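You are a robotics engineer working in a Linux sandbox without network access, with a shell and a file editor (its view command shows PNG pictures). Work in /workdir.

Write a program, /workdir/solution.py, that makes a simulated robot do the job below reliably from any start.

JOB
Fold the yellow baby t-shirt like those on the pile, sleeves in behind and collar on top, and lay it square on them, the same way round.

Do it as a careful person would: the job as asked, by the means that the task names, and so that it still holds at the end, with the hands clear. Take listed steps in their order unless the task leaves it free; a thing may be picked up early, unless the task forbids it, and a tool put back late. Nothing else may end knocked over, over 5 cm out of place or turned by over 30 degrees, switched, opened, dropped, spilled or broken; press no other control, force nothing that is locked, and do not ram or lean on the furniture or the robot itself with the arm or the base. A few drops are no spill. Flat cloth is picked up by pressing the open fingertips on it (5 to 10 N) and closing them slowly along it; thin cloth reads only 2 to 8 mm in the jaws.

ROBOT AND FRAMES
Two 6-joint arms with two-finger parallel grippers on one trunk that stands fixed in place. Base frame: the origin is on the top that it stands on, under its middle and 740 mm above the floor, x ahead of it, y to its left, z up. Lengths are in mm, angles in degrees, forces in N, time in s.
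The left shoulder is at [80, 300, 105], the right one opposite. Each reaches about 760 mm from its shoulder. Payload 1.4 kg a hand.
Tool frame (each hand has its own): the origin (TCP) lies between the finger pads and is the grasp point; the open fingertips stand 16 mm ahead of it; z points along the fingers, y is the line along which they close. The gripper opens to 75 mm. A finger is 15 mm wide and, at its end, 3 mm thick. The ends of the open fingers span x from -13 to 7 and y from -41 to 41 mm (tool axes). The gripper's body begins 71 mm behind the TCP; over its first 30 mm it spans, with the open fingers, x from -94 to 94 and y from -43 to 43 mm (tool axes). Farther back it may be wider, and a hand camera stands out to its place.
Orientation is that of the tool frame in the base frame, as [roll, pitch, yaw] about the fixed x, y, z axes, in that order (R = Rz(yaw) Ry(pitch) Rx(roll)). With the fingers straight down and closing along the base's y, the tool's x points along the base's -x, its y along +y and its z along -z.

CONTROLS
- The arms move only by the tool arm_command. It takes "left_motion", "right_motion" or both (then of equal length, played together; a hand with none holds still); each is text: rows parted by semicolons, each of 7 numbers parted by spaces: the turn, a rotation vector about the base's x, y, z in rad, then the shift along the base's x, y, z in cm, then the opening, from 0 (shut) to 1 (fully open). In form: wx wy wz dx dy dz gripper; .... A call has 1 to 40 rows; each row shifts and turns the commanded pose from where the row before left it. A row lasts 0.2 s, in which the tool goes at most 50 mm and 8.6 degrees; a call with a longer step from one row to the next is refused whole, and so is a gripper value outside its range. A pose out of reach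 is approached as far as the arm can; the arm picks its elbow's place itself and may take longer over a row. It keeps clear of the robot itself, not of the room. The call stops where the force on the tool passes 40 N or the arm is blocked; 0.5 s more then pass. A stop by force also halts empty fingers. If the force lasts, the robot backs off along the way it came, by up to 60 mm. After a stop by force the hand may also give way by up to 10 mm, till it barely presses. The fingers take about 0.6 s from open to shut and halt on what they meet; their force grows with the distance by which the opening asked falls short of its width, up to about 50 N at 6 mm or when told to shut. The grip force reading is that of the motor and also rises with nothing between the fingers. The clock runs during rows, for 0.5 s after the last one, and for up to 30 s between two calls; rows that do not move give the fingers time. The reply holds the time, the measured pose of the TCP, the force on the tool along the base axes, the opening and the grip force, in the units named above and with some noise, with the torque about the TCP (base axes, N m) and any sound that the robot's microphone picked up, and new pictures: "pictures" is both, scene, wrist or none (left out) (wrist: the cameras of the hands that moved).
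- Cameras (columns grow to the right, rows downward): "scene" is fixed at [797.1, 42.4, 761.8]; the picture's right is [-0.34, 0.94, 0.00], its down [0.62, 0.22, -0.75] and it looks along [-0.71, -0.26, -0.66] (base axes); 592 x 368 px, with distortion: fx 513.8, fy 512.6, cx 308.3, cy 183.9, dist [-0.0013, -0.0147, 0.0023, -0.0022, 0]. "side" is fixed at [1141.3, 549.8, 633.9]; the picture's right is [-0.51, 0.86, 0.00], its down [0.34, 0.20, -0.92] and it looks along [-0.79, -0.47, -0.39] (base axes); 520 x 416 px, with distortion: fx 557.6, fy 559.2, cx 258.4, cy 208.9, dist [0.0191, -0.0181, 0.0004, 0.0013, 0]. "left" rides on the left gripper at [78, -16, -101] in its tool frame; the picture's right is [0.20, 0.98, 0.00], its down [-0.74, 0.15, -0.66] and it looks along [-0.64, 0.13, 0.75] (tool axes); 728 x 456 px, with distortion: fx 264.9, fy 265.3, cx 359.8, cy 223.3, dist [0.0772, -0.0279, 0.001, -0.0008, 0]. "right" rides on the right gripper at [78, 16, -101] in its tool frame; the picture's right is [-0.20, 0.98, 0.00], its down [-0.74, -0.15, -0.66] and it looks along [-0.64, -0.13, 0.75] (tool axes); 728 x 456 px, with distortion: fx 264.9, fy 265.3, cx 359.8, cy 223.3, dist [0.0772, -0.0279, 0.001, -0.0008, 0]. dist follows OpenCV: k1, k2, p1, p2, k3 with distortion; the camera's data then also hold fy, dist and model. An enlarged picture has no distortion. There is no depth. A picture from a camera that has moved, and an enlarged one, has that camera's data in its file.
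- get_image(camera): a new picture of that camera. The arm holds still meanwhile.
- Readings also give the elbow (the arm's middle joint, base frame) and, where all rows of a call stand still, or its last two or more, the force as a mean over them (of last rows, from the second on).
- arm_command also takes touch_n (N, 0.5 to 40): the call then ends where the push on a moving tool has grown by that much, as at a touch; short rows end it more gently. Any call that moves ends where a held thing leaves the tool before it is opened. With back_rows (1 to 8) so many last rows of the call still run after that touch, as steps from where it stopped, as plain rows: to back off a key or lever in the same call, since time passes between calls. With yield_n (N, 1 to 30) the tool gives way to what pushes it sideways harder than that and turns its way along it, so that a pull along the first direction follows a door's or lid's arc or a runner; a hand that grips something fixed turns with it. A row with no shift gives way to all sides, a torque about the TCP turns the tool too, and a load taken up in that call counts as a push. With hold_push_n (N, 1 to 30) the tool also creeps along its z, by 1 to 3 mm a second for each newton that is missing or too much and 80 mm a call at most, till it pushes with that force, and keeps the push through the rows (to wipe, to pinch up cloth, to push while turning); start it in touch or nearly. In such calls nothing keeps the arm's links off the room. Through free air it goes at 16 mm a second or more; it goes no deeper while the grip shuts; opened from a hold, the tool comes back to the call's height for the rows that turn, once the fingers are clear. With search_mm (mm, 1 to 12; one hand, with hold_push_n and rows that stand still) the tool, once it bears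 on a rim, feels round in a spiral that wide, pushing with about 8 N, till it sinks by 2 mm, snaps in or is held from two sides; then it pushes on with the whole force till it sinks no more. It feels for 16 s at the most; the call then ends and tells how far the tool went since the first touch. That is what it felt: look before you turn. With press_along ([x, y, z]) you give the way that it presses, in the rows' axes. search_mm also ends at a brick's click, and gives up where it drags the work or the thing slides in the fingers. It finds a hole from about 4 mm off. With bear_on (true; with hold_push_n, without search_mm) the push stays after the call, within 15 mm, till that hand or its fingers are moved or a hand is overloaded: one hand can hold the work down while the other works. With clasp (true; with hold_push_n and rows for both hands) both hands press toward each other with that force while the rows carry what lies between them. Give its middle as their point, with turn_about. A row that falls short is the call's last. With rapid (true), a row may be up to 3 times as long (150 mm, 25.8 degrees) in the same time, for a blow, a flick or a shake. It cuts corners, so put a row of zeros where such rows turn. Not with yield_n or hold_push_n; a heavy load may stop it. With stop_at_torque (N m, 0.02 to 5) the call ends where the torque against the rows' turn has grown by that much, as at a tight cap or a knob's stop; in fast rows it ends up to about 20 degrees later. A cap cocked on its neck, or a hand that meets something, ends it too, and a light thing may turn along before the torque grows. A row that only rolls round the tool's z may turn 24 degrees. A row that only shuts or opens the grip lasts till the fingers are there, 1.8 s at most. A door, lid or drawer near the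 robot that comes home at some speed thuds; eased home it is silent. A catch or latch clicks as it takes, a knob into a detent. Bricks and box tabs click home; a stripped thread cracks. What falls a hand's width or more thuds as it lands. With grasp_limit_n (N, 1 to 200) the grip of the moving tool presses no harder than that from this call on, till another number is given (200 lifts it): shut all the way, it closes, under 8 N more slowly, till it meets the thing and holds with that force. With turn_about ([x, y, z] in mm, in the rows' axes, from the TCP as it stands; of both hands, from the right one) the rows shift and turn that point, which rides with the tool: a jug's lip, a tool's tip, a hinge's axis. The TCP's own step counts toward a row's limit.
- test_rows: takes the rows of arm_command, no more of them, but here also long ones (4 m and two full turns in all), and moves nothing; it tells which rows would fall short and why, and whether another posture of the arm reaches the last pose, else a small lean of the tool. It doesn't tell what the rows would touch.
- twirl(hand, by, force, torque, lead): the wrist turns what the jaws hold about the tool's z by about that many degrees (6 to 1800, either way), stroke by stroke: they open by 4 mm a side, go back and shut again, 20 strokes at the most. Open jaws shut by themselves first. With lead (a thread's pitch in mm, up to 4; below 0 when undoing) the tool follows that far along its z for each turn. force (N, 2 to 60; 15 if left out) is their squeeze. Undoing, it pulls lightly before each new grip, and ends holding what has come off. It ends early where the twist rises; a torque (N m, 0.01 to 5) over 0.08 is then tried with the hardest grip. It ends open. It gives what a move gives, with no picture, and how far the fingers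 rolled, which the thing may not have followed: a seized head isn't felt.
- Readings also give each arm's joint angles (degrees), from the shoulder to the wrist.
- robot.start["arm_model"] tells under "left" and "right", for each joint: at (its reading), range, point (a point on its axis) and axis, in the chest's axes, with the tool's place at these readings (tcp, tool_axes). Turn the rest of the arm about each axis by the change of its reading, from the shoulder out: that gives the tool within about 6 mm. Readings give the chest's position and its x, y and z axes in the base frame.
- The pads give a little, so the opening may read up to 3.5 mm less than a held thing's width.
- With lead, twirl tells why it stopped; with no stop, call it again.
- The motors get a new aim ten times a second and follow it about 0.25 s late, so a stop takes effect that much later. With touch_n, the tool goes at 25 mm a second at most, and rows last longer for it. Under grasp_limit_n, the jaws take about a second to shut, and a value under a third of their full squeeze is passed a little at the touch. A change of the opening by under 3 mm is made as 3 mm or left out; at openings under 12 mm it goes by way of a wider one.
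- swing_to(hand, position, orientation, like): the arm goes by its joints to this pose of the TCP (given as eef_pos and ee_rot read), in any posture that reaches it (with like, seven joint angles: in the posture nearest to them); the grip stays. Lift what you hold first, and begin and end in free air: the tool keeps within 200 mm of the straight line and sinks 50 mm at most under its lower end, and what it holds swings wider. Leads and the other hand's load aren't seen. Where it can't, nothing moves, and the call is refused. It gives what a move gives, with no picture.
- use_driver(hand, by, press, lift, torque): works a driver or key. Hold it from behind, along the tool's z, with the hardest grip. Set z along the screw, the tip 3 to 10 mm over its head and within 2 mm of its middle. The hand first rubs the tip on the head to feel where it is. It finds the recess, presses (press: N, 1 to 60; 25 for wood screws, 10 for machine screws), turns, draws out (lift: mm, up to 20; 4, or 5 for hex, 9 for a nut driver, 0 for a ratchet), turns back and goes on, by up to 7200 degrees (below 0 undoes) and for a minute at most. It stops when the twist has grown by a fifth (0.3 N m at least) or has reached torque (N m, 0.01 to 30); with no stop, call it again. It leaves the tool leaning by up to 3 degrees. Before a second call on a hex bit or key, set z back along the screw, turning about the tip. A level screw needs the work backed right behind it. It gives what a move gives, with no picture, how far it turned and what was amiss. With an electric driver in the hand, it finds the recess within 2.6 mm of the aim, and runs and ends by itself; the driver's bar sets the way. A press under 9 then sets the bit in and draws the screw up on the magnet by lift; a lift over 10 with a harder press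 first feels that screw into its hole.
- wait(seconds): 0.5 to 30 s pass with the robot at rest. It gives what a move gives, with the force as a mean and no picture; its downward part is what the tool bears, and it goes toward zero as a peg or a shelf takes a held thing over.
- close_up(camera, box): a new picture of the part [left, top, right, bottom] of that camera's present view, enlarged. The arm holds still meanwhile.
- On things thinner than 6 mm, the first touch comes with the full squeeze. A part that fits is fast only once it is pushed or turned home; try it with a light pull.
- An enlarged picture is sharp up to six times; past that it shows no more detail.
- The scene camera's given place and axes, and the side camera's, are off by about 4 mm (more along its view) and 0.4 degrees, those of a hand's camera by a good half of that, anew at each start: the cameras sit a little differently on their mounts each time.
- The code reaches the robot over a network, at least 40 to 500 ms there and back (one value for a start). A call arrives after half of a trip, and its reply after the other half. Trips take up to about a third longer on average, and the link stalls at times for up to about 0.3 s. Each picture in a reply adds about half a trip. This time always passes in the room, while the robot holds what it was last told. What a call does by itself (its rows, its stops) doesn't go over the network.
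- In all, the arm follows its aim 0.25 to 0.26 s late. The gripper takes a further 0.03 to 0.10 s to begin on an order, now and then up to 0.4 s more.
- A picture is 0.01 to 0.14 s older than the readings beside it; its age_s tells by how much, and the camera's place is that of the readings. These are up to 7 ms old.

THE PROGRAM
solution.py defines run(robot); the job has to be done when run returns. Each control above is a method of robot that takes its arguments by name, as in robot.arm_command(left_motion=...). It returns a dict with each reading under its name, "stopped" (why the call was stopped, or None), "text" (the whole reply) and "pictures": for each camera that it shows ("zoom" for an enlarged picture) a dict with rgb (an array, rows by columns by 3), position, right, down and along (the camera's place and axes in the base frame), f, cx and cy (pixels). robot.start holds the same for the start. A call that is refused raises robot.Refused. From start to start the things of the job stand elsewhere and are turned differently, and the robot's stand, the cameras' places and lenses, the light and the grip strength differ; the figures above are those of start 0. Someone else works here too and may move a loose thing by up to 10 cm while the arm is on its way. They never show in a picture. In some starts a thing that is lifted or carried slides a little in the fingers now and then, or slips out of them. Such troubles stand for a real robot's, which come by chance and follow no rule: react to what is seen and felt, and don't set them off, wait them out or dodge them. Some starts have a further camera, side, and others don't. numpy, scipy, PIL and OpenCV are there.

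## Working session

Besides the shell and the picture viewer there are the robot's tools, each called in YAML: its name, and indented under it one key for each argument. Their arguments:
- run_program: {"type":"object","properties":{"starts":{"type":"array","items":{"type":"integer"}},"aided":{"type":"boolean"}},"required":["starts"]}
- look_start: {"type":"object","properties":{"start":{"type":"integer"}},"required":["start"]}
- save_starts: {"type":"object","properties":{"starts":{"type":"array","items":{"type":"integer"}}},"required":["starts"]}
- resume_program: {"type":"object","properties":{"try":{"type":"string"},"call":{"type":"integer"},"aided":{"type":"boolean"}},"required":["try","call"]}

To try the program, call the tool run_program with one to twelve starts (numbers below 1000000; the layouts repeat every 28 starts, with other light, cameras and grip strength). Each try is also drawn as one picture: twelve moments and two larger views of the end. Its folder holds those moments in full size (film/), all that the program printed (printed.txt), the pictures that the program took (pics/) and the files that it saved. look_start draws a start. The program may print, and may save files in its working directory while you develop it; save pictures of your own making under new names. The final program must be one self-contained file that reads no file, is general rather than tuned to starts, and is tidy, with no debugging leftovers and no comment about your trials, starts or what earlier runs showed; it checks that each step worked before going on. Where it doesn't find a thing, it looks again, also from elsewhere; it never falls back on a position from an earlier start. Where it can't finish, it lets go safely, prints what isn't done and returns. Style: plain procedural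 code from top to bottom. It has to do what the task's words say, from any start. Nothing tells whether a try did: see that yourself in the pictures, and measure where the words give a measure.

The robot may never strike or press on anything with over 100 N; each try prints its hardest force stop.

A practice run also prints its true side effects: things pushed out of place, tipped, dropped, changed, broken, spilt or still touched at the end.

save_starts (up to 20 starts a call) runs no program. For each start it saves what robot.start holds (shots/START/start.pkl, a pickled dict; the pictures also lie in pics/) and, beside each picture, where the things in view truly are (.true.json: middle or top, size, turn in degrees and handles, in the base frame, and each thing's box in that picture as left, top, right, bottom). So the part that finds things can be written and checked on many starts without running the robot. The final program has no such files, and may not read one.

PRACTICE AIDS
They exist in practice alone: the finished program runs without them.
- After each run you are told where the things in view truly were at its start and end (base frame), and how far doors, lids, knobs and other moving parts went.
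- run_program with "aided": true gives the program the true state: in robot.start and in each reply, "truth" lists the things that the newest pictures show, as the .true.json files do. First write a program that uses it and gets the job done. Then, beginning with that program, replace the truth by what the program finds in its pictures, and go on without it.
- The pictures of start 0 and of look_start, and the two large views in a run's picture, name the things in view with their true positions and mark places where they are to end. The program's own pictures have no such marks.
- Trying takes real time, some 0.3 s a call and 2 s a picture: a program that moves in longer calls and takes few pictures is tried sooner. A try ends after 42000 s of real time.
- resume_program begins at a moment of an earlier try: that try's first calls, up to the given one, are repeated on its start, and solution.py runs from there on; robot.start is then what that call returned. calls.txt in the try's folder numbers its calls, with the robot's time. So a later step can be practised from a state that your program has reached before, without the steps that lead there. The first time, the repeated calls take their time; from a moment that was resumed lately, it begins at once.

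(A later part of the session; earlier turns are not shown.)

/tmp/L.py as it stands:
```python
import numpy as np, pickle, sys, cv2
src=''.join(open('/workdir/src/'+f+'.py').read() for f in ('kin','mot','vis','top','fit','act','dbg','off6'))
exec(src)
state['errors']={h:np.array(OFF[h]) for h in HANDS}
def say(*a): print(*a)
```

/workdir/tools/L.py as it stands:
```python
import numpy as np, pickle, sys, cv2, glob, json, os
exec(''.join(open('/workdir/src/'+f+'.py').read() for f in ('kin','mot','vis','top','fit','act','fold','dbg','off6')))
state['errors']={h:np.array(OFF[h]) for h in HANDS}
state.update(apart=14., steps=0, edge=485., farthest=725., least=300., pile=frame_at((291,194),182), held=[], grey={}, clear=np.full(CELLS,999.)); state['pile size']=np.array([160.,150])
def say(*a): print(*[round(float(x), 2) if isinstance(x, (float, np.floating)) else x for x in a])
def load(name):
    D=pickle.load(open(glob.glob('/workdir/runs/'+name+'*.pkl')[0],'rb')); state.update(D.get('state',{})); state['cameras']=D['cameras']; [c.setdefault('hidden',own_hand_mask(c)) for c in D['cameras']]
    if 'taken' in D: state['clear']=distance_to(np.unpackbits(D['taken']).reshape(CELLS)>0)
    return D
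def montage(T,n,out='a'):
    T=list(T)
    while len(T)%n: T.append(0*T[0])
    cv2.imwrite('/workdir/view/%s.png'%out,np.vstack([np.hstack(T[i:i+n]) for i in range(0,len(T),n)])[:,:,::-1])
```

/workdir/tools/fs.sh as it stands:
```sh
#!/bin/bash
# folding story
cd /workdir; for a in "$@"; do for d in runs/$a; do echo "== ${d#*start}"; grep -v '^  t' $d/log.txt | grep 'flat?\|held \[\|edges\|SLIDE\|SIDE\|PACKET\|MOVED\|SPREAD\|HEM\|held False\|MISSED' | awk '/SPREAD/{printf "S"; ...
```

View /workdir/view/a.png

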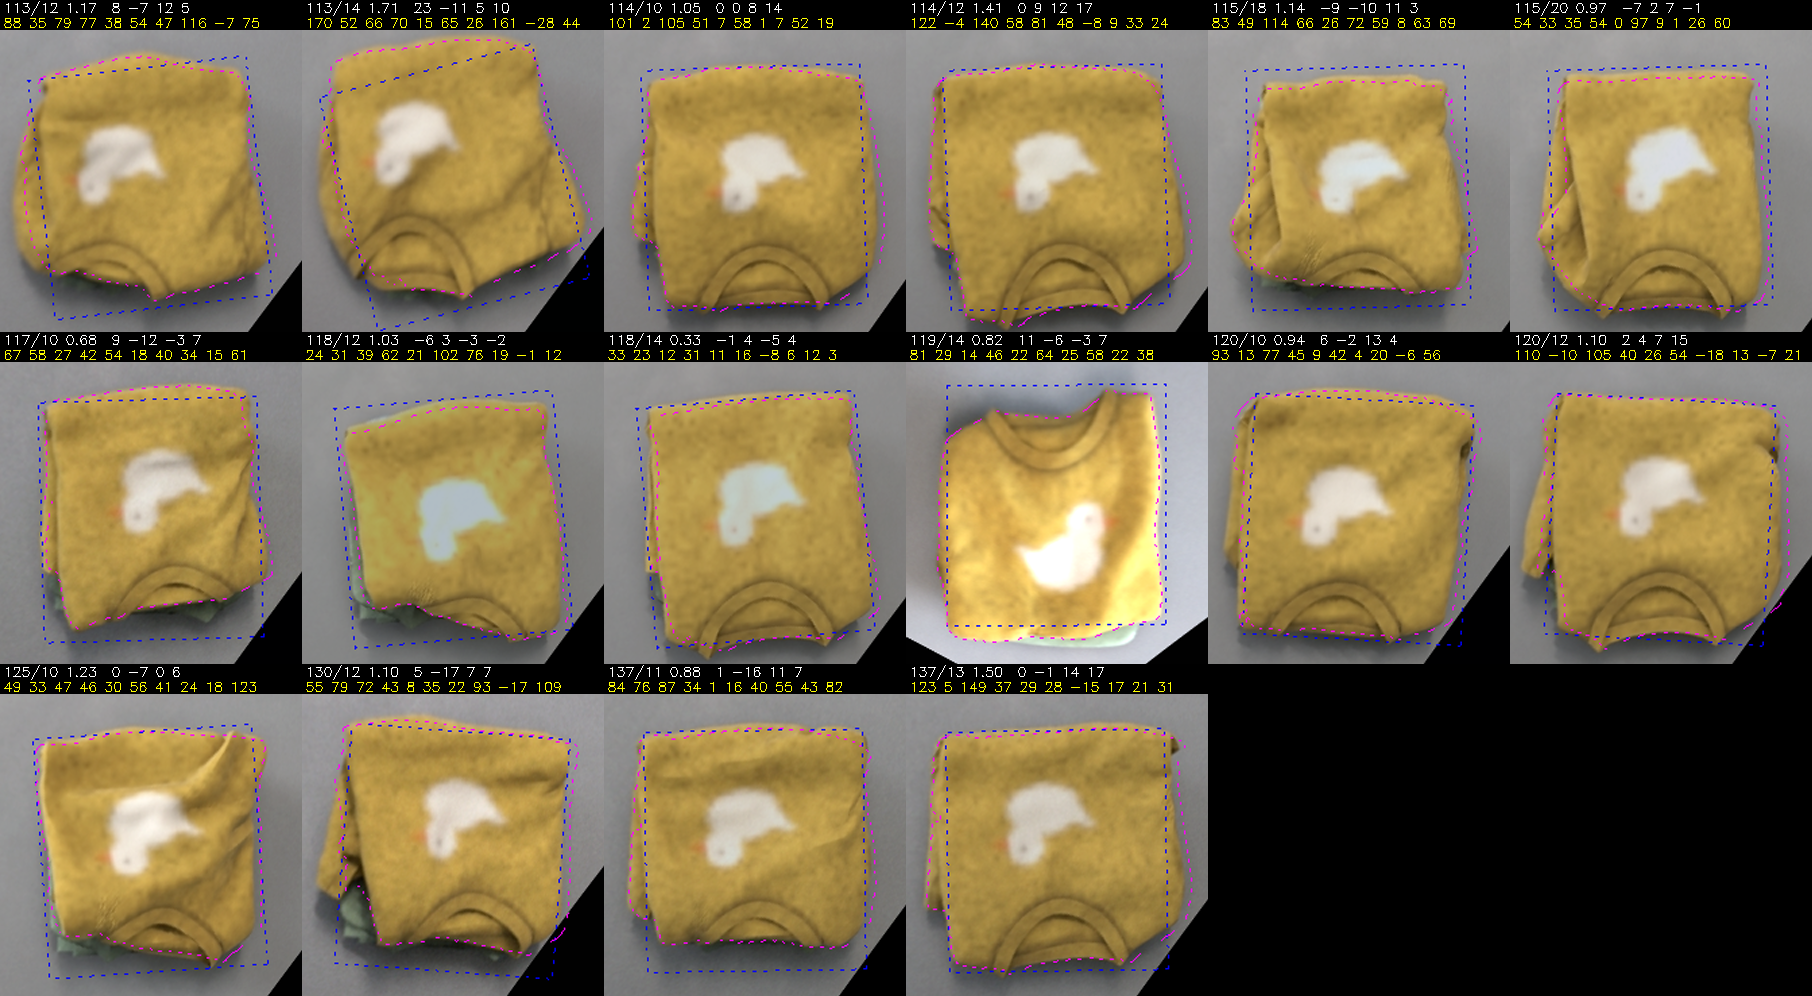

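run_program:
  starts: [144,149,150,151,152,154,155,156,157,160,163,164]
  aided: true

```text
start 144: the program ran to its end; ended at 301 s after 106 calls; force stops 0; side effects: none; picture: runs/070_start144/film.png
truly, at the start (base frame, mm): baby t-shirt middle [229.0, -179.0, 28.0], its own corners (two of the hem, then the upper outer ends) [[258.0, -170.0, 1.0], [240.0, -137.0, 1.0], [167.0, -174.0, 1.0], [320.0, -138.0, 24.0]], the middle of its top edge [259.0, -254.0, 8.0], 25% lying open; folded baby t-shirt middle [232.0, 225.0, 30.0], turned 95.0 degrees; folded baby t-shirt middle [236.0, 223.0, 10.0], turned 93.0 degrees
truly, at the end (base frame, mm): baby t-shirt middle [238.0, 227.0, 59.0], its own corners (two of the hem, then the upper outer ends) [[193.0, 169.0, 49.0], [188.0, 270.0, 42.0], [178.0, 294.0, 44.0], [198.0, 228.0, 44.0]], the middle of its top edge [152.0, 215.0, 46.0], 28% lying open
The t-shirt lies folded on the pile.

start 149: the program ran to its end; ended at 692 s after 247 calls; force stops 0; side effects: none; picture: runs/070_start149/film.png
truly, at the start (base frame, mm): baby t-shirt middle [275.0, -191.0, 28.0], its own corners (two of the hem, then the upper outer ends) [[300.0, -172.0, 1.0], [271.0, -147.0, 1.0], [216.0, -209.0, 1.0], [345.0, -119.0, 24.0]], the middle of its top edge [332.0, -249.0, 8.0], 25% lying open; folded baby t-shirt middle [288.0, 192.0, 30.0], turned 90.0 degrees; folded baby t-shirt middle [292.0, 189.0, 10.0], turned 87.0 degrees
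truly, at the end (base frame, mm): baby t-shirt middle [281.0, 212.0, 50.0], its own corners (two of the hem, then the upper outer ends) [[233.0, 150.0, 42.0], [229.0, 291.0, 34.0], [290.0, 306.0, 36.0], [204.0, 165.0, 43.0]], the middle of its top edge [181.0, 233.0, 39.0], 35% lying open
Not done: practice time is up

start 150: the program ran to its end; ended at 417 s after 146 calls; force stops 0; side effects: none; picture: runs/070_start150/film.png
truly, at the start (base frame, mm): baby t-shirt middle [198.0, -125.0, 28.0], its own corners (two of the hem, then the upper outer ends) [[227.0, -113.0, 1.0], [205.0, -81.0, 1.0], [137.0, -127.0, 1.0], [284.0, -73.0, 24.0]], the middle of its top edge [238.0, -196.0, 8.0], 25% lying open; folded baby t-shirt middle [223.0, 217.0, 30.0], turned 90.0 degrees; folded baby t-shirt middle [226.0, 215.0, 10.0], turned 88.0 degrees
truly, at the end (base frame, mm): baby t-shirt middle [230.0, 223.0, 56.0], its own corners (two of the hem, then the upper outer ends) [[186.0, 173.0, 47.0], [171.0, 265.0, 47.0], [188.0, 213.0, 54.0], [216.0, 174.0, 58.0]], the middle of its top edge [136.0, 233.0, 42.0], 30% lying open
The t-shirt lies folded on the pile.

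start 151: the program ran to its end; ended at 379 s after 147 calls; force stops 0; side effects: none; picture: runs/070_start151/film.png
truly, at the start (base frame, mm): baby t-shirt middle [274.0, -42.0, 28.0], its own corners (two of the hem, then the upper outer ends) [[299.0, -23.0, 1.0], [270.0, 2.0, 1.0], [214.0, -59.0, 1.0], [345.0, 29.0, 24.0]], the middle of its top edge [329.0, -101.0, 8.0], 25% lying open; folded baby t-shirt middle [244.0, 263.0, 30.0], turned 98.0 degrees; folded baby t-shirt middle [248.0, 261.0, 10.0], turned 95.0 degrees
truly, at the end (base frame, mm): baby t-shirt middle [248.0, 268.0, 55.0], its own corners (two of the hem, then the upper outer ends) [[203.0, 215.0, 51.0], [180.0, 318.0, 47.0], [190.0, 250.0, 46.0], [209.0, 228.0, 57.0]], the middle of its top edge [157.0, 247.0, 40.0], 29% lying open
The t-shirt lies folded on the pile.

start 152: the program ran to its end; ended at 532 s after 197 calls; force stops 0; side effects: none; picture: runs/070_start152/film.png
truly, at the start (base frame, mm): baby t-shirt middle [194.0, -146.0, 28.0], its own corners (two of the hem, then the upper outer ends) [[225.0, -142.0, 1.0], [212.0, -106.0, 1.0], [134.0, -131.0, 1.0], [290.0, -119.0, 24.0]], the middle of its top edge [213.0, -225.0, 8.0], 25% lying open; folded baby t-shirt middle [224.0, 141.0, 30.0], turned 90.0 degrees; folded baby t-shirt middle [227.0, 138.0, 10.0], turned 88.0 degrees
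truly, at the end (base frame, mm): baby t-shirt middle [246.0, -127.0, 6.0], its own corners (two of the hem, then the upper outer ends) [[203.0, -332.0, 2.0], [310.0, -133.0, 12.0], [179.0, 70.0, 31.0], [393.0, -243.0, 1.0]], the middle of its top edge [346.0, -40.0, 4.0], 66% lying open
Not done: practice time is up

start 154: the program ran to its end; ended at 358 s after 118 calls; force stops 0; side effects: none; picture: runs/070_start154/film.png
truly, at the start (base frame, mm): baby t-shirt middle [211.0, -153.0, 28.0], its own corners (two of the hem, then the upper outer ends) [[189.0, -175.0, 1.0], [222.0, -195.0, 1.0], [266.0, -125.0, 1.0], [153.0, -235.0, 24.0]], the middle of its top edge [146.0, -104.0, 8.0], 25% lying open; shallow wash basket middle [395.0, 307.0, 28.0], turned -76.0 degrees; folded baby t-shirt middle [186.0, -504.0, 30.0], turned -82.0 degrees; folded baby t-shirt middle [182.0, -502.0, 10.0], turned -85.0 degrees
truly, at the end (base frame, mm): baby t-shirt middle [183.0, -503.0, 53.0], its own corners (two of the hem, then the upper outer ends) [[243.0, -461.0, 47.0], [260.0, -516.0, 46.0], [241.0, -548.0, 50.0], [190.0, -467.0, 55.0]], the middle of its top edge [273.0, -503.0, 37.0], 28% lying open
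The t-shirt lies folded on the pile.

start 155: the program ran to its end; ended at 508 s after 184 calls; force stops 0; side effects: none; picture: runs/070_start155/film.png
truly, at the start (base frame, mm): baby t-shirt middle [315.0, -203.0, 28.0], its own corners (two of the hem, then the upper outer ends) [[344.0, -190.0, 1.0], [321.0, -159.0, 1.0], [254.0, -208.0, 1.0], [399.0, -148.0, 24.0]], the middle of its top edge [357.0, -272.0, 8.0], 25% lying open; folded baby t-shirt middle [287.0, 167.0, 30.0], turned 95.0 degrees; folded baby t-shirt middle [291.0, 165.0, 10.0], turned 92.0 degrees
truly, at the end (base frame, mm): baby t-shirt middle [287.0, 171.0, 53.0], its own corners (two of the hem, then the upper outer ends) [[228.0, 115.0, 47.0], [210.0, 227.0, 48.0], [226.0, 190.0, 47.0], [255.0, 167.0, 45.0]], the middle of its top edge [190.0, 164.0, 40.0], 32% lying open; folded baby t-shirt middle [281.0, 165.0, 30.0], turned 96.0 degrees
The t-shirt lies folded on the pile.

start 156: the program ran to its end; ended at 631 s after 182 calls; force stops 0; side effects: none; picture: runs/070_start156/film.png
truly, at the start (base frame, mm): baby t-shirt middle [263.0, -129.0, 28.0], its own corners (two of the hem, then the upper outer ends) [[288.0, -110.0, 1.0], [258.0, -85.0, 1.0], [204.0, -147.0, 1.0], [332.0, -57.0, 24.0]], the middle of its top edge [320.0, -187.0, 8.0], 25% lying open; folded baby t-shirt middle [300.0, 190.0, 30.0], turned 89.0 degrees; folded baby t-shirt middle [303.0, 187.0, 10.0], turned 87.0 degrees
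truly, at the end (base frame, mm): baby t-shirt middle [343.0, -109.0, 7.0], its own corners (two of the hem, then the upper outer ends) [[174.0, -236.0, 9.0], [173.0, -97.0, 14.0], [411.0, -25.0, 11.0], [420.0, -258.0, 1.0]], the middle of its top edge [493.0, -66.0, 2.0], 71% lying open
Not done: practice time is up

start 157: the program ran to its end; ended at 567 s after 214 calls; force stops 0; side effects: none; picture: runs/070_start157/film.png
truly, at the start (base frame, mm): baby t-shirt middle [277.0, -228.0, 28.0], its own corners (two of the hem, then the upper outer ends) [[294.0, -202.0, 1.0], [259.0, -188.0, 1.0], [228.0, -264.0, 1.0], [319.0, -137.0, 24.0]], the middle of its top edge [350.0, -264.0, 8.0], 25% lying open; folded baby t-shirt middle [270.0, 141.0, 30.0], turned 95.0 degrees; folded baby t-shirt middle [274.0, 139.0, 10.0], turned 92.0 degrees
truly, at the end (base frame, mm): baby t-shirt middle [231.0, -110.0, 8.0], its own corners (two of the hem, then the upper outer ends) [[209.0, -324.0, 14.0], [300.0, -207.0, 2.0], [284.0, 59.0, 6.0], [352.0, -142.0, 4.0]], the middle of its top edge [231.0, 28.0, 6.0], 55% lying open
Not done: practice time is up

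start 160: the program ran to its end; ended at 352 s after 127 calls; force stops 0; side effects: none; picture: runs/070_start160/film.png
truly, at the start (base frame, mm): baby t-shirt middle [263.0, -246.0, 28.0], its own corners (two of the hem, then the upper outer ends) [[289.0, -229.0, 1.0], [262.0, -202.0, 1.0], [203.0, -260.0, 1.0], [338.0, -180.0, 24.0]], the middle of its top edge [315.0, -309.0, 8.0], 25% lying open; folded baby t-shirt middle [302.0, 163.0, 30.0], turned 85.0 degrees; folded baby t-shirt middle [305.0, 160.0, 10.0], turned 83.0 degrees
truly, at the end (base frame, mm): baby t-shirt middle [313.0, 164.0, 54.0], its own corners (two of the hem, then the upper outer ends) [[245.0, 130.0, 48.0], [247.0, 221.0, 45.0], [314.0, 238.0, 52.0], [287.0, 183.0, 46.0]], the middle of its top edge [214.0, 157.0, 42.0], 30% lying open; folded baby t-shirt middle [302.0, 163.0, 30.0], turned 85.0 degrees
The t-shirt lies folded on the pile.

start 163: the program ran to its end; ended at 641 s after 207 calls; force stops 0; side effects: none; picture: runs/070_start163/film.png
truly, at the start (base frame, mm): baby t-shirt middle [191.0, -113.0, 28.0], its own corners (two of the hem, then the upper outer ends) [[165.0, -131.0, 1.0], [194.0, -156.0, 1.0], [250.0, -96.0, 1.0], [119.0, -182.0, 24.0]], the middle of its top edge [137.0, -52.0, 8.0], 25% lying open; shallow wash basket middle [423.0, 254.0, 28.0], turned -84.0 degrees; folded baby t-shirt middle [100.0, -519.0, 30.0], turned -91.0 degrees; folded baby t-shirt middle [96.0, -516.0, 10.0], turned -93.0 degrees
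truly, at the end (base frame, mm): baby t-shirt middle [311.0, -153.0, 5.0], its own corners (two of the hem, then the upper outer ends) [[423.0, 17.0, 25.0], [189.0, 16.0, 10.0], [142.0, -206.0, 1.0], [451.0, -219.0, 1.0]], the middle of its top edge [305.0, -305.0, 5.0], 91% lying open
Not done: practice time is up

start 164: the program ran to its end; ended at 310 s after 118 calls; force stops 0; side effects: none; picture: runs/070_start164/film.png
truly, at the start (base frame, mm): baby t-shirt middle [302.0, -123.0, 28.0], its own corners (two of the hem, then the upper outer ends) [[323.0, -100.0, 1.0], [290.0, -81.0, 1.0], [247.0, -152.0, 1.0], [358.0, -40.0, 24.0]], the middle of its top edge [368.0, -171.0, 8.0], 25% lying open; folded baby t-shirt middle [276.0, 258.0, 30.0], turned 96.0 degrees; folded baby t-shirt middle [280.0, 256.0, 10.0], turned 93.0 degrees
truly, at the end (base frame, mm): baby t-shirt middle [279.0, 265.0, 53.0], its own corners (two of the hem, then the upper outer ends) [[226.0, 207.0, 45.0], [224.0, 324.0, 47.0], [235.0, 302.0, 54.0], [234.0, 225.0, 49.0]], the middle of its top edge [180.0, 246.0, 31.0], 31% lying open
The t-shirt lies folded on the pile.
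```

```bash
cd /workdir; tools/fs.sh '070*' | cut -c1-1300; python3 tools/ac.py '070*'
```

```text
== 144
SSSH sl [163 180]; e[307 20] -87.7 neck;H sl [168 181]; e[139 -27] 3.6 neck;LEFT; h[76 82 89 88]; h[71 74 78 81]; e[130 -40] 7.6 [67 69 70 69 69 71 74] [124 124 126 127 169 184 149] 1.44;RIGHT; h[67 71 74 78]; e[128 -54] 11.0 [67 69 70 70 69 68 69] [65 65 63 66 74 84 93] 0.94;PACKET [284 -29] 8.21 [169 152] 169.48 0.94;
== 149
SMright;Mright;Mright;SSSU sl [167 178]; e[162 -97] -1.1 neck;SLIDE; e[164 -112] -1.1 [124 128 131 136 175 191 141] [125 119 115 104 150 136 95] 7.98;LEFT; h[62 76 85 24]; e[153 -120] 0.0 [66 71 71 73 73 80 75] [128 120 114 103 136 145 98] 7.36;SLIDE; e[168 -19] -11.1 [70 78 82 88 93 110 111] [114 121 112 106 96 144 158] 15.46;RIGHT; h[75 80 86 84]; h[71 72 73 75]; e[161 -30] -8.5 [71 78 83 88 92 108 108] [66 66 65 64 67 78 85] 2.25;PACKET [323 -46] -6.31 [166 190] 166.5 0.87;SSSSSH sl [175 166]; e[315 24] -89.6 neck;H sl [167 183]; e[172 -93] 2.7 neck;LEFT; h[76 93 94 46]; h[56 70 71 26]; e[165 -98] 4.9 [67 65 63 61 59 57 56] [125 126 127 129 172 184 171] 2.64;SLIDE; e[168 -23] -3.7 [68 68 67 65 63 60 60] [125 126 127 130 173 202 170] 3.61;RIGHT; h[74 75 77 80]; h[72 73 75 78]; e[163 -26] -3.2 [68 69 67 65 63 60 56] [79 73 68 70 77 82 85] 1.16;PACKET [320 -37] -10.17 [174 150] 174.36 0.93;PACKET [382 187] -179.48 [163 174] 169.36 0.89;
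== 150
SSSUUH sl [153 165]; e[138 -47] 0.5 neck;SLIDE; e[130 -42] -0.4 [122 121 124 127 134 149 160] [119 119 119 119 121 158 138] 4.94;LEFT; h[76 79 87 94]; h[71 74 79 83]; e[123 -58] 4.2 [71 75 76 76 74 73 75] [119 119 119 119 127 160 138] 2.13;SLIDE; e[125 -28] -2.2 [78 82 82 80 78 80 81] [117 120 120 119 119 165 138] 4.93;RIGHT; h[64 65 70 72]; e[123 -32] -0.7 [79 81 82 81 78 77 75] [64 61 59 63 68 74 80] 2.47;PACKET [289 -30] -2.93 [150 151] 154.49 0.95;PACKET [307 218] 179.16 [165 164] 157.0 0.9;
== 151
SSSSH sl [157 164]; e[302 22] -91.0 neck;H sl [158 157]; e[164 -17] 0.3 neck;LEFT; h[68 83 78 44]; h[67 85 79 47]; e[158 -24] 2.2 [63 65 66 67 67 66 69] [123 125 123 119 145 152 155] 1.35;RIGHT; h[66 67 63 32]; e[156 -33] 3.6 [63 65 66 67 66 67 68] [66 66 63 60 61 63 68] 0.45;PACKET [317 -21] 2.77 [160 131] 160.27 0.95;PACKET [323 270] -174.3 [166 155] 157.51 0.9;PACKET [328 287] -171.46 [177 154] 168.7 0.95;
== 152
SSH sl [160 173]; e[289 17] -91.2 neck;H sl [153 155]; e[138 -91] -1.7 neck;SLIDE; e[127 -89] -2.0 [123 124 125 128 137 165 162] [124 121 120 119 119 153 152] 5.07;LEFT; h[70 72 74 80]; e[122 -100] 0.5 [73 75 78 79 79 79 82] [123 122 120 119 118 154 153] 1.51;SLIDE; e[121 -19] -4.7 [76 79 82 83 82 84 85] [124 121 120 119 118 180 151] 5.74;RIGHT; h[80 90 80 87]; h[68 73 76 82]; e[116 -26] -2.5 [77 79 81 82 81 80 80] [66 65 64 61 60 75 83] 2.21;PACKET [276 -33] -1.45 [166 160] 165.6 0.91;PACKET [318 145] 177.24 [176 168] 168.34 0.9;PACKET [293 148] -171.26 [177 169] 168.87 0.9;PACKET [285 149] -172.26 [177 176] 169.34 0.89;SSSS
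== 154
SSSH sl [159 180]; e[308 22] -87.3 neck;H sl [164 159]; e[171 -48] 1.9 neck;LEFT; h[67 72 78 47]; e[167 -51] 2.8 [66 68 68 67 66 65 66] [127 128 129 129 130 163 151] 0.77;SLIDE; e[171 -17] -4.1 [67 69 69 68 67 67 69] [127 127 129 130 131 165 153] 1.94;RIGHT; h[65 66 78 72]; e[167 -13] -5.0 [67 69 69 68 67 66 68] [73 74 75 76 72 78 83] 0.82;PACKET [331 -34] -6.22 [158 144] 158.45 0.95;PACKET [391 -68] 171.83 [153 159] 153.45 0.92;
== 155
SSSSSSSSUH sl [192 156]; e[180 -122] 3.3 neck;SLIDE; e[165 -152] 5.1 [125 127 129 128 172 202 149] [122 123 124 125 141 153 143] 2.4;LEFT; h[65 65 85 98]; h[63 63 81 95]; e[156 -159] 8.0 [70 70 71 70 68 67 66] [122 122 124 125 144 155 145] 0.78;SLIDE; e[171 -25] -4.3 [70 72 74 72 70 71 78] [123 122 124 125 168 196 159] 5.85;RIGHT; h[75 77 78 79]; h[75 76 77 78]; e[164 -30] -3.0 [71 72 73 73 70 69 71] [74 76 73 77 79 84 88] 1.63;PACKET [324 -44] -3.55 [162 156] 161.82 0.95;PACKET [373 178] -175.79 [156 172] 156.82 0.95;
== 156
SSH sl [160 160]; e[308 21] -89.9 neck;H sl [181 174]; e[172 -102] 3.2 neck;SLIDE; e[164 -119] 3.5 [126 126 129 129 159 192 154] [123 125 124 124 166 171 156] 2.62;LEFT; h[69 77 78 77]; e[158 -124] 4.8 [68 66 63 61 82 113 89] [124 125 124 124 166 171 159] 1.68;SSSSSHSSH sl [150 154]; e[310 21] -85.6 neck;H sl [167 170]; e[169 -103] 4.9 neck;LEFT; h[67 108 113 45]; h[61 81 84 26];
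== 157
SMright;SSSU sl [196 184]; e[160 -128] 3.0 neck;SLIDE; e[160 -171] 5.7 [109 120 125 126 169 201 150] [117 120 122 124 171 174 121] 3.63;LEFT; h[76 84 88 88]; h[66 70 76 71]; e[150 -178] 8.3 [61 62 62 60 61 76 88] [117 121 122 124 167 184 131] 2.19;SLIDE; e[167 -35] -4.9 [61 65 64 65 63 90 99] [117 120 122 124 163 189 158] 5.47;RIGHT; h[66 67 70 72]; e[160 -48] -2.5 [62 64 64 65 60 80 90] [61 62 62 67 69 74 79] 2.03;PACKET [324 -53] -3.28 [162 160] 161.76 0.87;PACKET [357 146] 178.64 [152 171] 156.76 0.89;PACKET [334 158] -168.27 [179 173] 171.13 0.86;PACKET [306 145] -172.24 [176 178] 167.77 0.87;SSS sl [189 156]; e[280 -288] 76.0 neck;SUS
== 160
SMright;Mright;Mright;SSSH sl [170 164]; e[310 24] -89.6 neck;H sl [167 170]; e[158 -139] 3.7 neck;LEFT; h[63 70 72 46]; e[154 -139] 3.8 [67 67 66 65 66 66 67] [125 124 125 126 141 168 151] 1.9;SLIDE; e[159 -24] -4.2 [67 69 69 69 69 72 70] [125 124 126 127 170 201 163] 5.45;RIGHT; h[71 74 76 78]; e[154 -41] -0.9 [68 69 69 70 68 69 62] [59 59 66 71 75 83 88] 1.08;PACKET [313 -41] -8.78 [164 146] 163.9 0.95;
== 163
SSSSH sl [170 177]; e[314 24] -91.4 neck;H sl [169 161]; e[178 -92] -1.0 neck;LEFT; h[58 95 103 115]; h[53 72 82 91]; e[170 -97] 0.3 [70 68 67 65 59 56 56] [123 125 123 122 125 153 151] 1.15;SLIDE; e[179 -37] 2.0 [71 67 68 67 63 61 61] [124 125 123 122 160 180 160] 6.34;RIGHT; h[71 75 72 69]; e[173 -49] 3.2 [71 67 67 67 63 60 60] [66 67 68 71 73 73 75] 1.78;PACKET [344 -49] 1.8 [158 141] 157.62 0.96;PACKET [387 -71] 165.21 [164 147] 156.42 0.94;PACKET [10 -512] -3.77 [175 165] 166.91 0.9;SMOVED;SSSSSSH
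== 164
SSH sl [162 167]; e[310 25] -89.7 neck;H sl [186 169]; e[172 -29] 3.3 neck;LEFT; h[63 74 79 73]; e[164 -42] 7.0 [68 72 72 70 69 69 68] [125 125 126 127 141 166 161] 0.68;SLIDE; e[172 -38] 5.4 [71 72 71 68 64 62 62] [124 126 127 127 151 165 158] 1.43;RIGHT; h[65 69 72 68]; e[171 -50] 8.4 [71 72 71 68 64 60 59] [65 66 64 66 69 76 79] 0.78;PACKET [330 -27] 4.46 [169 139] 169.06 0.97;PACKET [352 262] -175.3 [139 157] 164.06 0.93;
21
```

View /workdir/view/a.png

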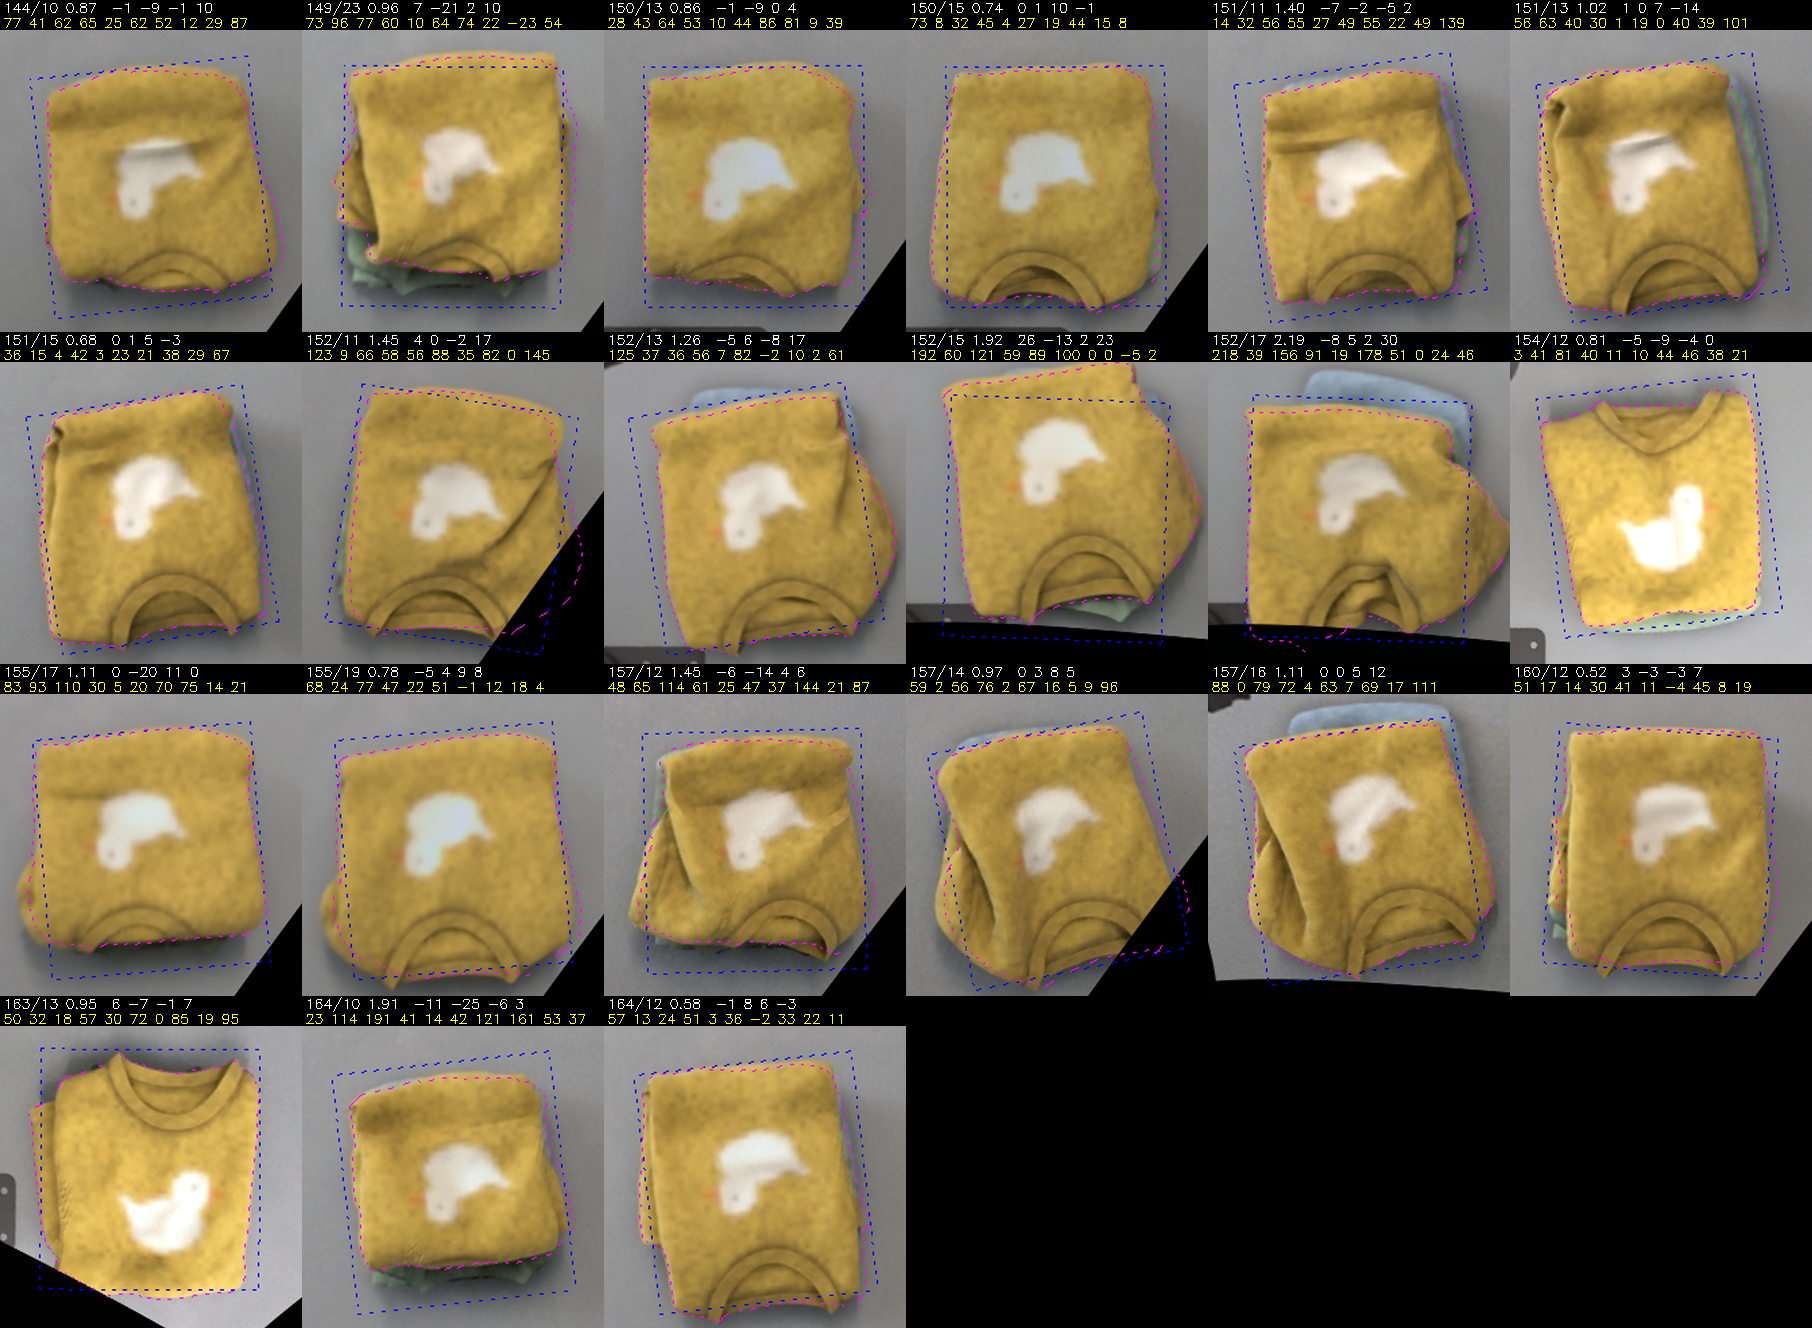

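```bash
cd /workdir; for s in 157 152 155 164; do echo == $s; awk '/^RESULT/{f=1} f' runs/070_start$s/log.txt | grep 'pile\|PUSH\|PACKET\|SPREAD' | head -17 | cut -c1-170; done
```

```text
== 157
PACKET [357. 146.] 178.64 [152. 171.] 156.76 0.89
  t330.4 real1931 n10 l [339 192  40] lag[-8  2 -5] F[4 1 4] w7.6/25 | r [345 115  44] lag[-12  -9  -5] F[ 0 -4  7] w6.8/25 PUSH 
  pile now [254. 141.] -168.59 [18318, 3251, 0]
PACKET [334. 158.] -168.27 [179. 173.] 171.13 0.86
  t359.6 real2233 n10 l [308 199  38] lag[-7  2 -5] F[3 1 4] w7.4/23 | r [320 111  33] lag[-6 -3 -5] F[5 4 4] w7.0/21 PUSH 
  pile now [223. 139.] -171.79 [20757, 4039, 0]
PACKET [306. 145.] -172.24 [176. 178.] 167.77 0.87
SPREAD [(array([201., 146.]), 180)] 0 False 250.0
  t396.6 real2506 n9 r [216 139  45] lag[-1  7 -5] F[ 0  2 11] w6.8/15 PUSH 
  pile [217. 138.] -169.65 [157. 151.]
SPREAD [(array([ 352., -228.]), 69), (array([226.,  18.]), 76)] 276 True 430.0
  t422.4 real2661 n9 r [ 358 -207   -3] lag[-2  4 -5] F[-4 -3 10] w3.4/9 | l [250   4  -4] lag[-2 -5 -5] F[-5  3  8] w4.2/12 PUSH 
SPREAD [(array([ 373., -214.]), 91), (array([309.,  34.]), 106)] 256 True 430.0
  t454.4 real2845 n9 r [ 363 -202   -6] lag[-9 -1 -5] F[ 4 -1 11] w2.8/6 | l [302  14  -3] lag[-5 -1 -5] F[4 0 9] w3.6/16 PUSH 
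SPREAD [(array([ 466., -150.]), 90), (array([147., -28.]), 107)] 342 True 430.0
  t487.7 real3016 n9 r [ 453 -139   -4] lag[-3  3 -5] F[ 4 -2 12] w4.8/16 | l [168 -25  -3] lag[ 4 -1 -5] F[-3  0 10] w3.6/7 PUSH 
  t520.5 real3213 n9 l [373 -72  -6] lag[-4  5 -5] F[ 5  0 10] w4.4/8 | r [ 368 -261   -3] lag[-3 -2 -5] F[ 3  0 10] w3.2/17 PUSH 
== 152
PACKET [318. 145.] 177.24 [176. 168.] 168.34 0.9
  t332.0 real1815 n10 l [296 201  32] lag[-5  1 -5] F[3 0 4] w6.8/17 | r [289 117  50] lag[ -9 -10  -5] F[4 1 9] w7.4/24 PUSH 
  pile now [214. 146.] -170.46 [7746, 4844, 3223]
PACKET [293. 148.] -171.26 [177. 169.] 168.87 0.9
  t362.3 real2135 n10 l [268 191  39] lag[-9  3 -5] F[2 0 2] w4.8/58 | r [280 111  31] lag[-6 -6 -5] F[3 2 3] w6.4/14 PUSH 
  pile now [182. 145.] 177.95 [11838, 4326, 0]
PACKET [285. 149.] -172.26 [177. 176.] 169.34 0.89
  t393.4 real2428 n10 l [266 197  38] lag[-12   2  -5] F[3 1 1] w6.0/14 | r [274 107  26] lag[-8 -2 -5] F[ 5 -2  8] w4.4/10 PUSH 
  pile now [178. 143.] 178.23 [11639, 5307, 4616]
SPREAD [(array([162., 161.]), 180)] 0 False 250.0
  t429.6 real2831 n9 r [176 161  47] lag[ 1 -2 -5] F[-1  3 10] w4.2/8 PUSH 
  pile [175. 143.] 174.81 [162. 151.]
SPREAD [(array([ 283., -223.]), 76), (array([201.,  16.]), 112)] 253 True 430.0
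  t455.5 real2978 n9 r [ 296 -204   -1] lag[ 3  3 -5] F[-3 -4 13] w4.0/8 | l [220  -4  -3] lag[ 0 -2 -5] F[-3  0 12] w4.4/12 PUSH 
  pile [176. 144.] 174.85 [162. 151.]
SPREAD [(array([297., -51.]), 119)] 0 True 430.0
  t485.9 real3157 n9 r [287 -36   0] lag[-7 -1 -5] F[ 1 -2 12] w3.6/7 PUSH 
== 155
PACKET [373. 178.] -175.79 [156. 172.] 156.82 0.95
  t488.1 real2658 n10 l [360 234  40] lag[-20  -3  -5] F[4 4 9] w7.2/16 | r [360 127  46] lag[-15  -7  -5] F[ 6  0 10] w7.5/19 PUSH 
  pile now [284. 163.] -169.8 [15485, 5868, 416]
== 164
PACKET [352. 262.] -175.3 [139. 157.] 164.06 0.93
  t290.8 real1669 n10 l [319 307  40] lag[-3  3 -5] F[ 0  2 10] w8.3/17 | r [327 218  49] lag[-4 -5 -5] F[-2 -7  6] w6.7/30 PUSH 
  pile now [283. 262.] -175.58 [4522, 18040, 0]
```

```bash
cd /workdir; N=6 K=1.35 python3 tools/rv.py '070*'; for d in runs/06[689]_* runs/070_*; do echo -n "${d#*start}: "; grep '^  pile \[\|^PACKET\|^SPREAD\|^HEM\|^SLIDE\|^SIDE\|^HALF' $d/log.txt | python3 -c "
import sys,re
p=None;a='';o=[]
for l in sys.stdin:
    if 'pile' in l:
        q=list(map(float,re.findall(r'-?[\d.]+',l)[:3]))
        if p and abs(q[0]-p[0])+abs(q[1]-p[1])>9:o.append('%s(%d,%d,%d)'%(a,q[0]-p[0],q[1]-p[1],(q[2]-p[2]+180)%360-180))
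        p=q;a=''
    else:a+=l[:2]
print(*o)"; done | grep '('
```

```text
9
63: PAPAPASP(-34,2,-6)
68: SP(11,16,-10) PAPAPAPASP(-5,5,-2)
101: SP(4,-6,0)
96: SP(6,18,-10) PAPAPASP(-34,-4,5) SP(-2,8,0)
98: PAPASPSP(-25,3,-6)
112: SP(7,5,0) SLSISL(-17,10,-4)
113: PAPAPASPSP(-19,-12,9)
114: PAPAPASP(-9,2,0)
130: SP(6,5,0)
152: SP(3,17,-10) PAPAPAPASP(-54,-12,3) SP(3,7,1)
157: SP(7,6,-4) PAPAPAPASP(-63,-13,8)
```

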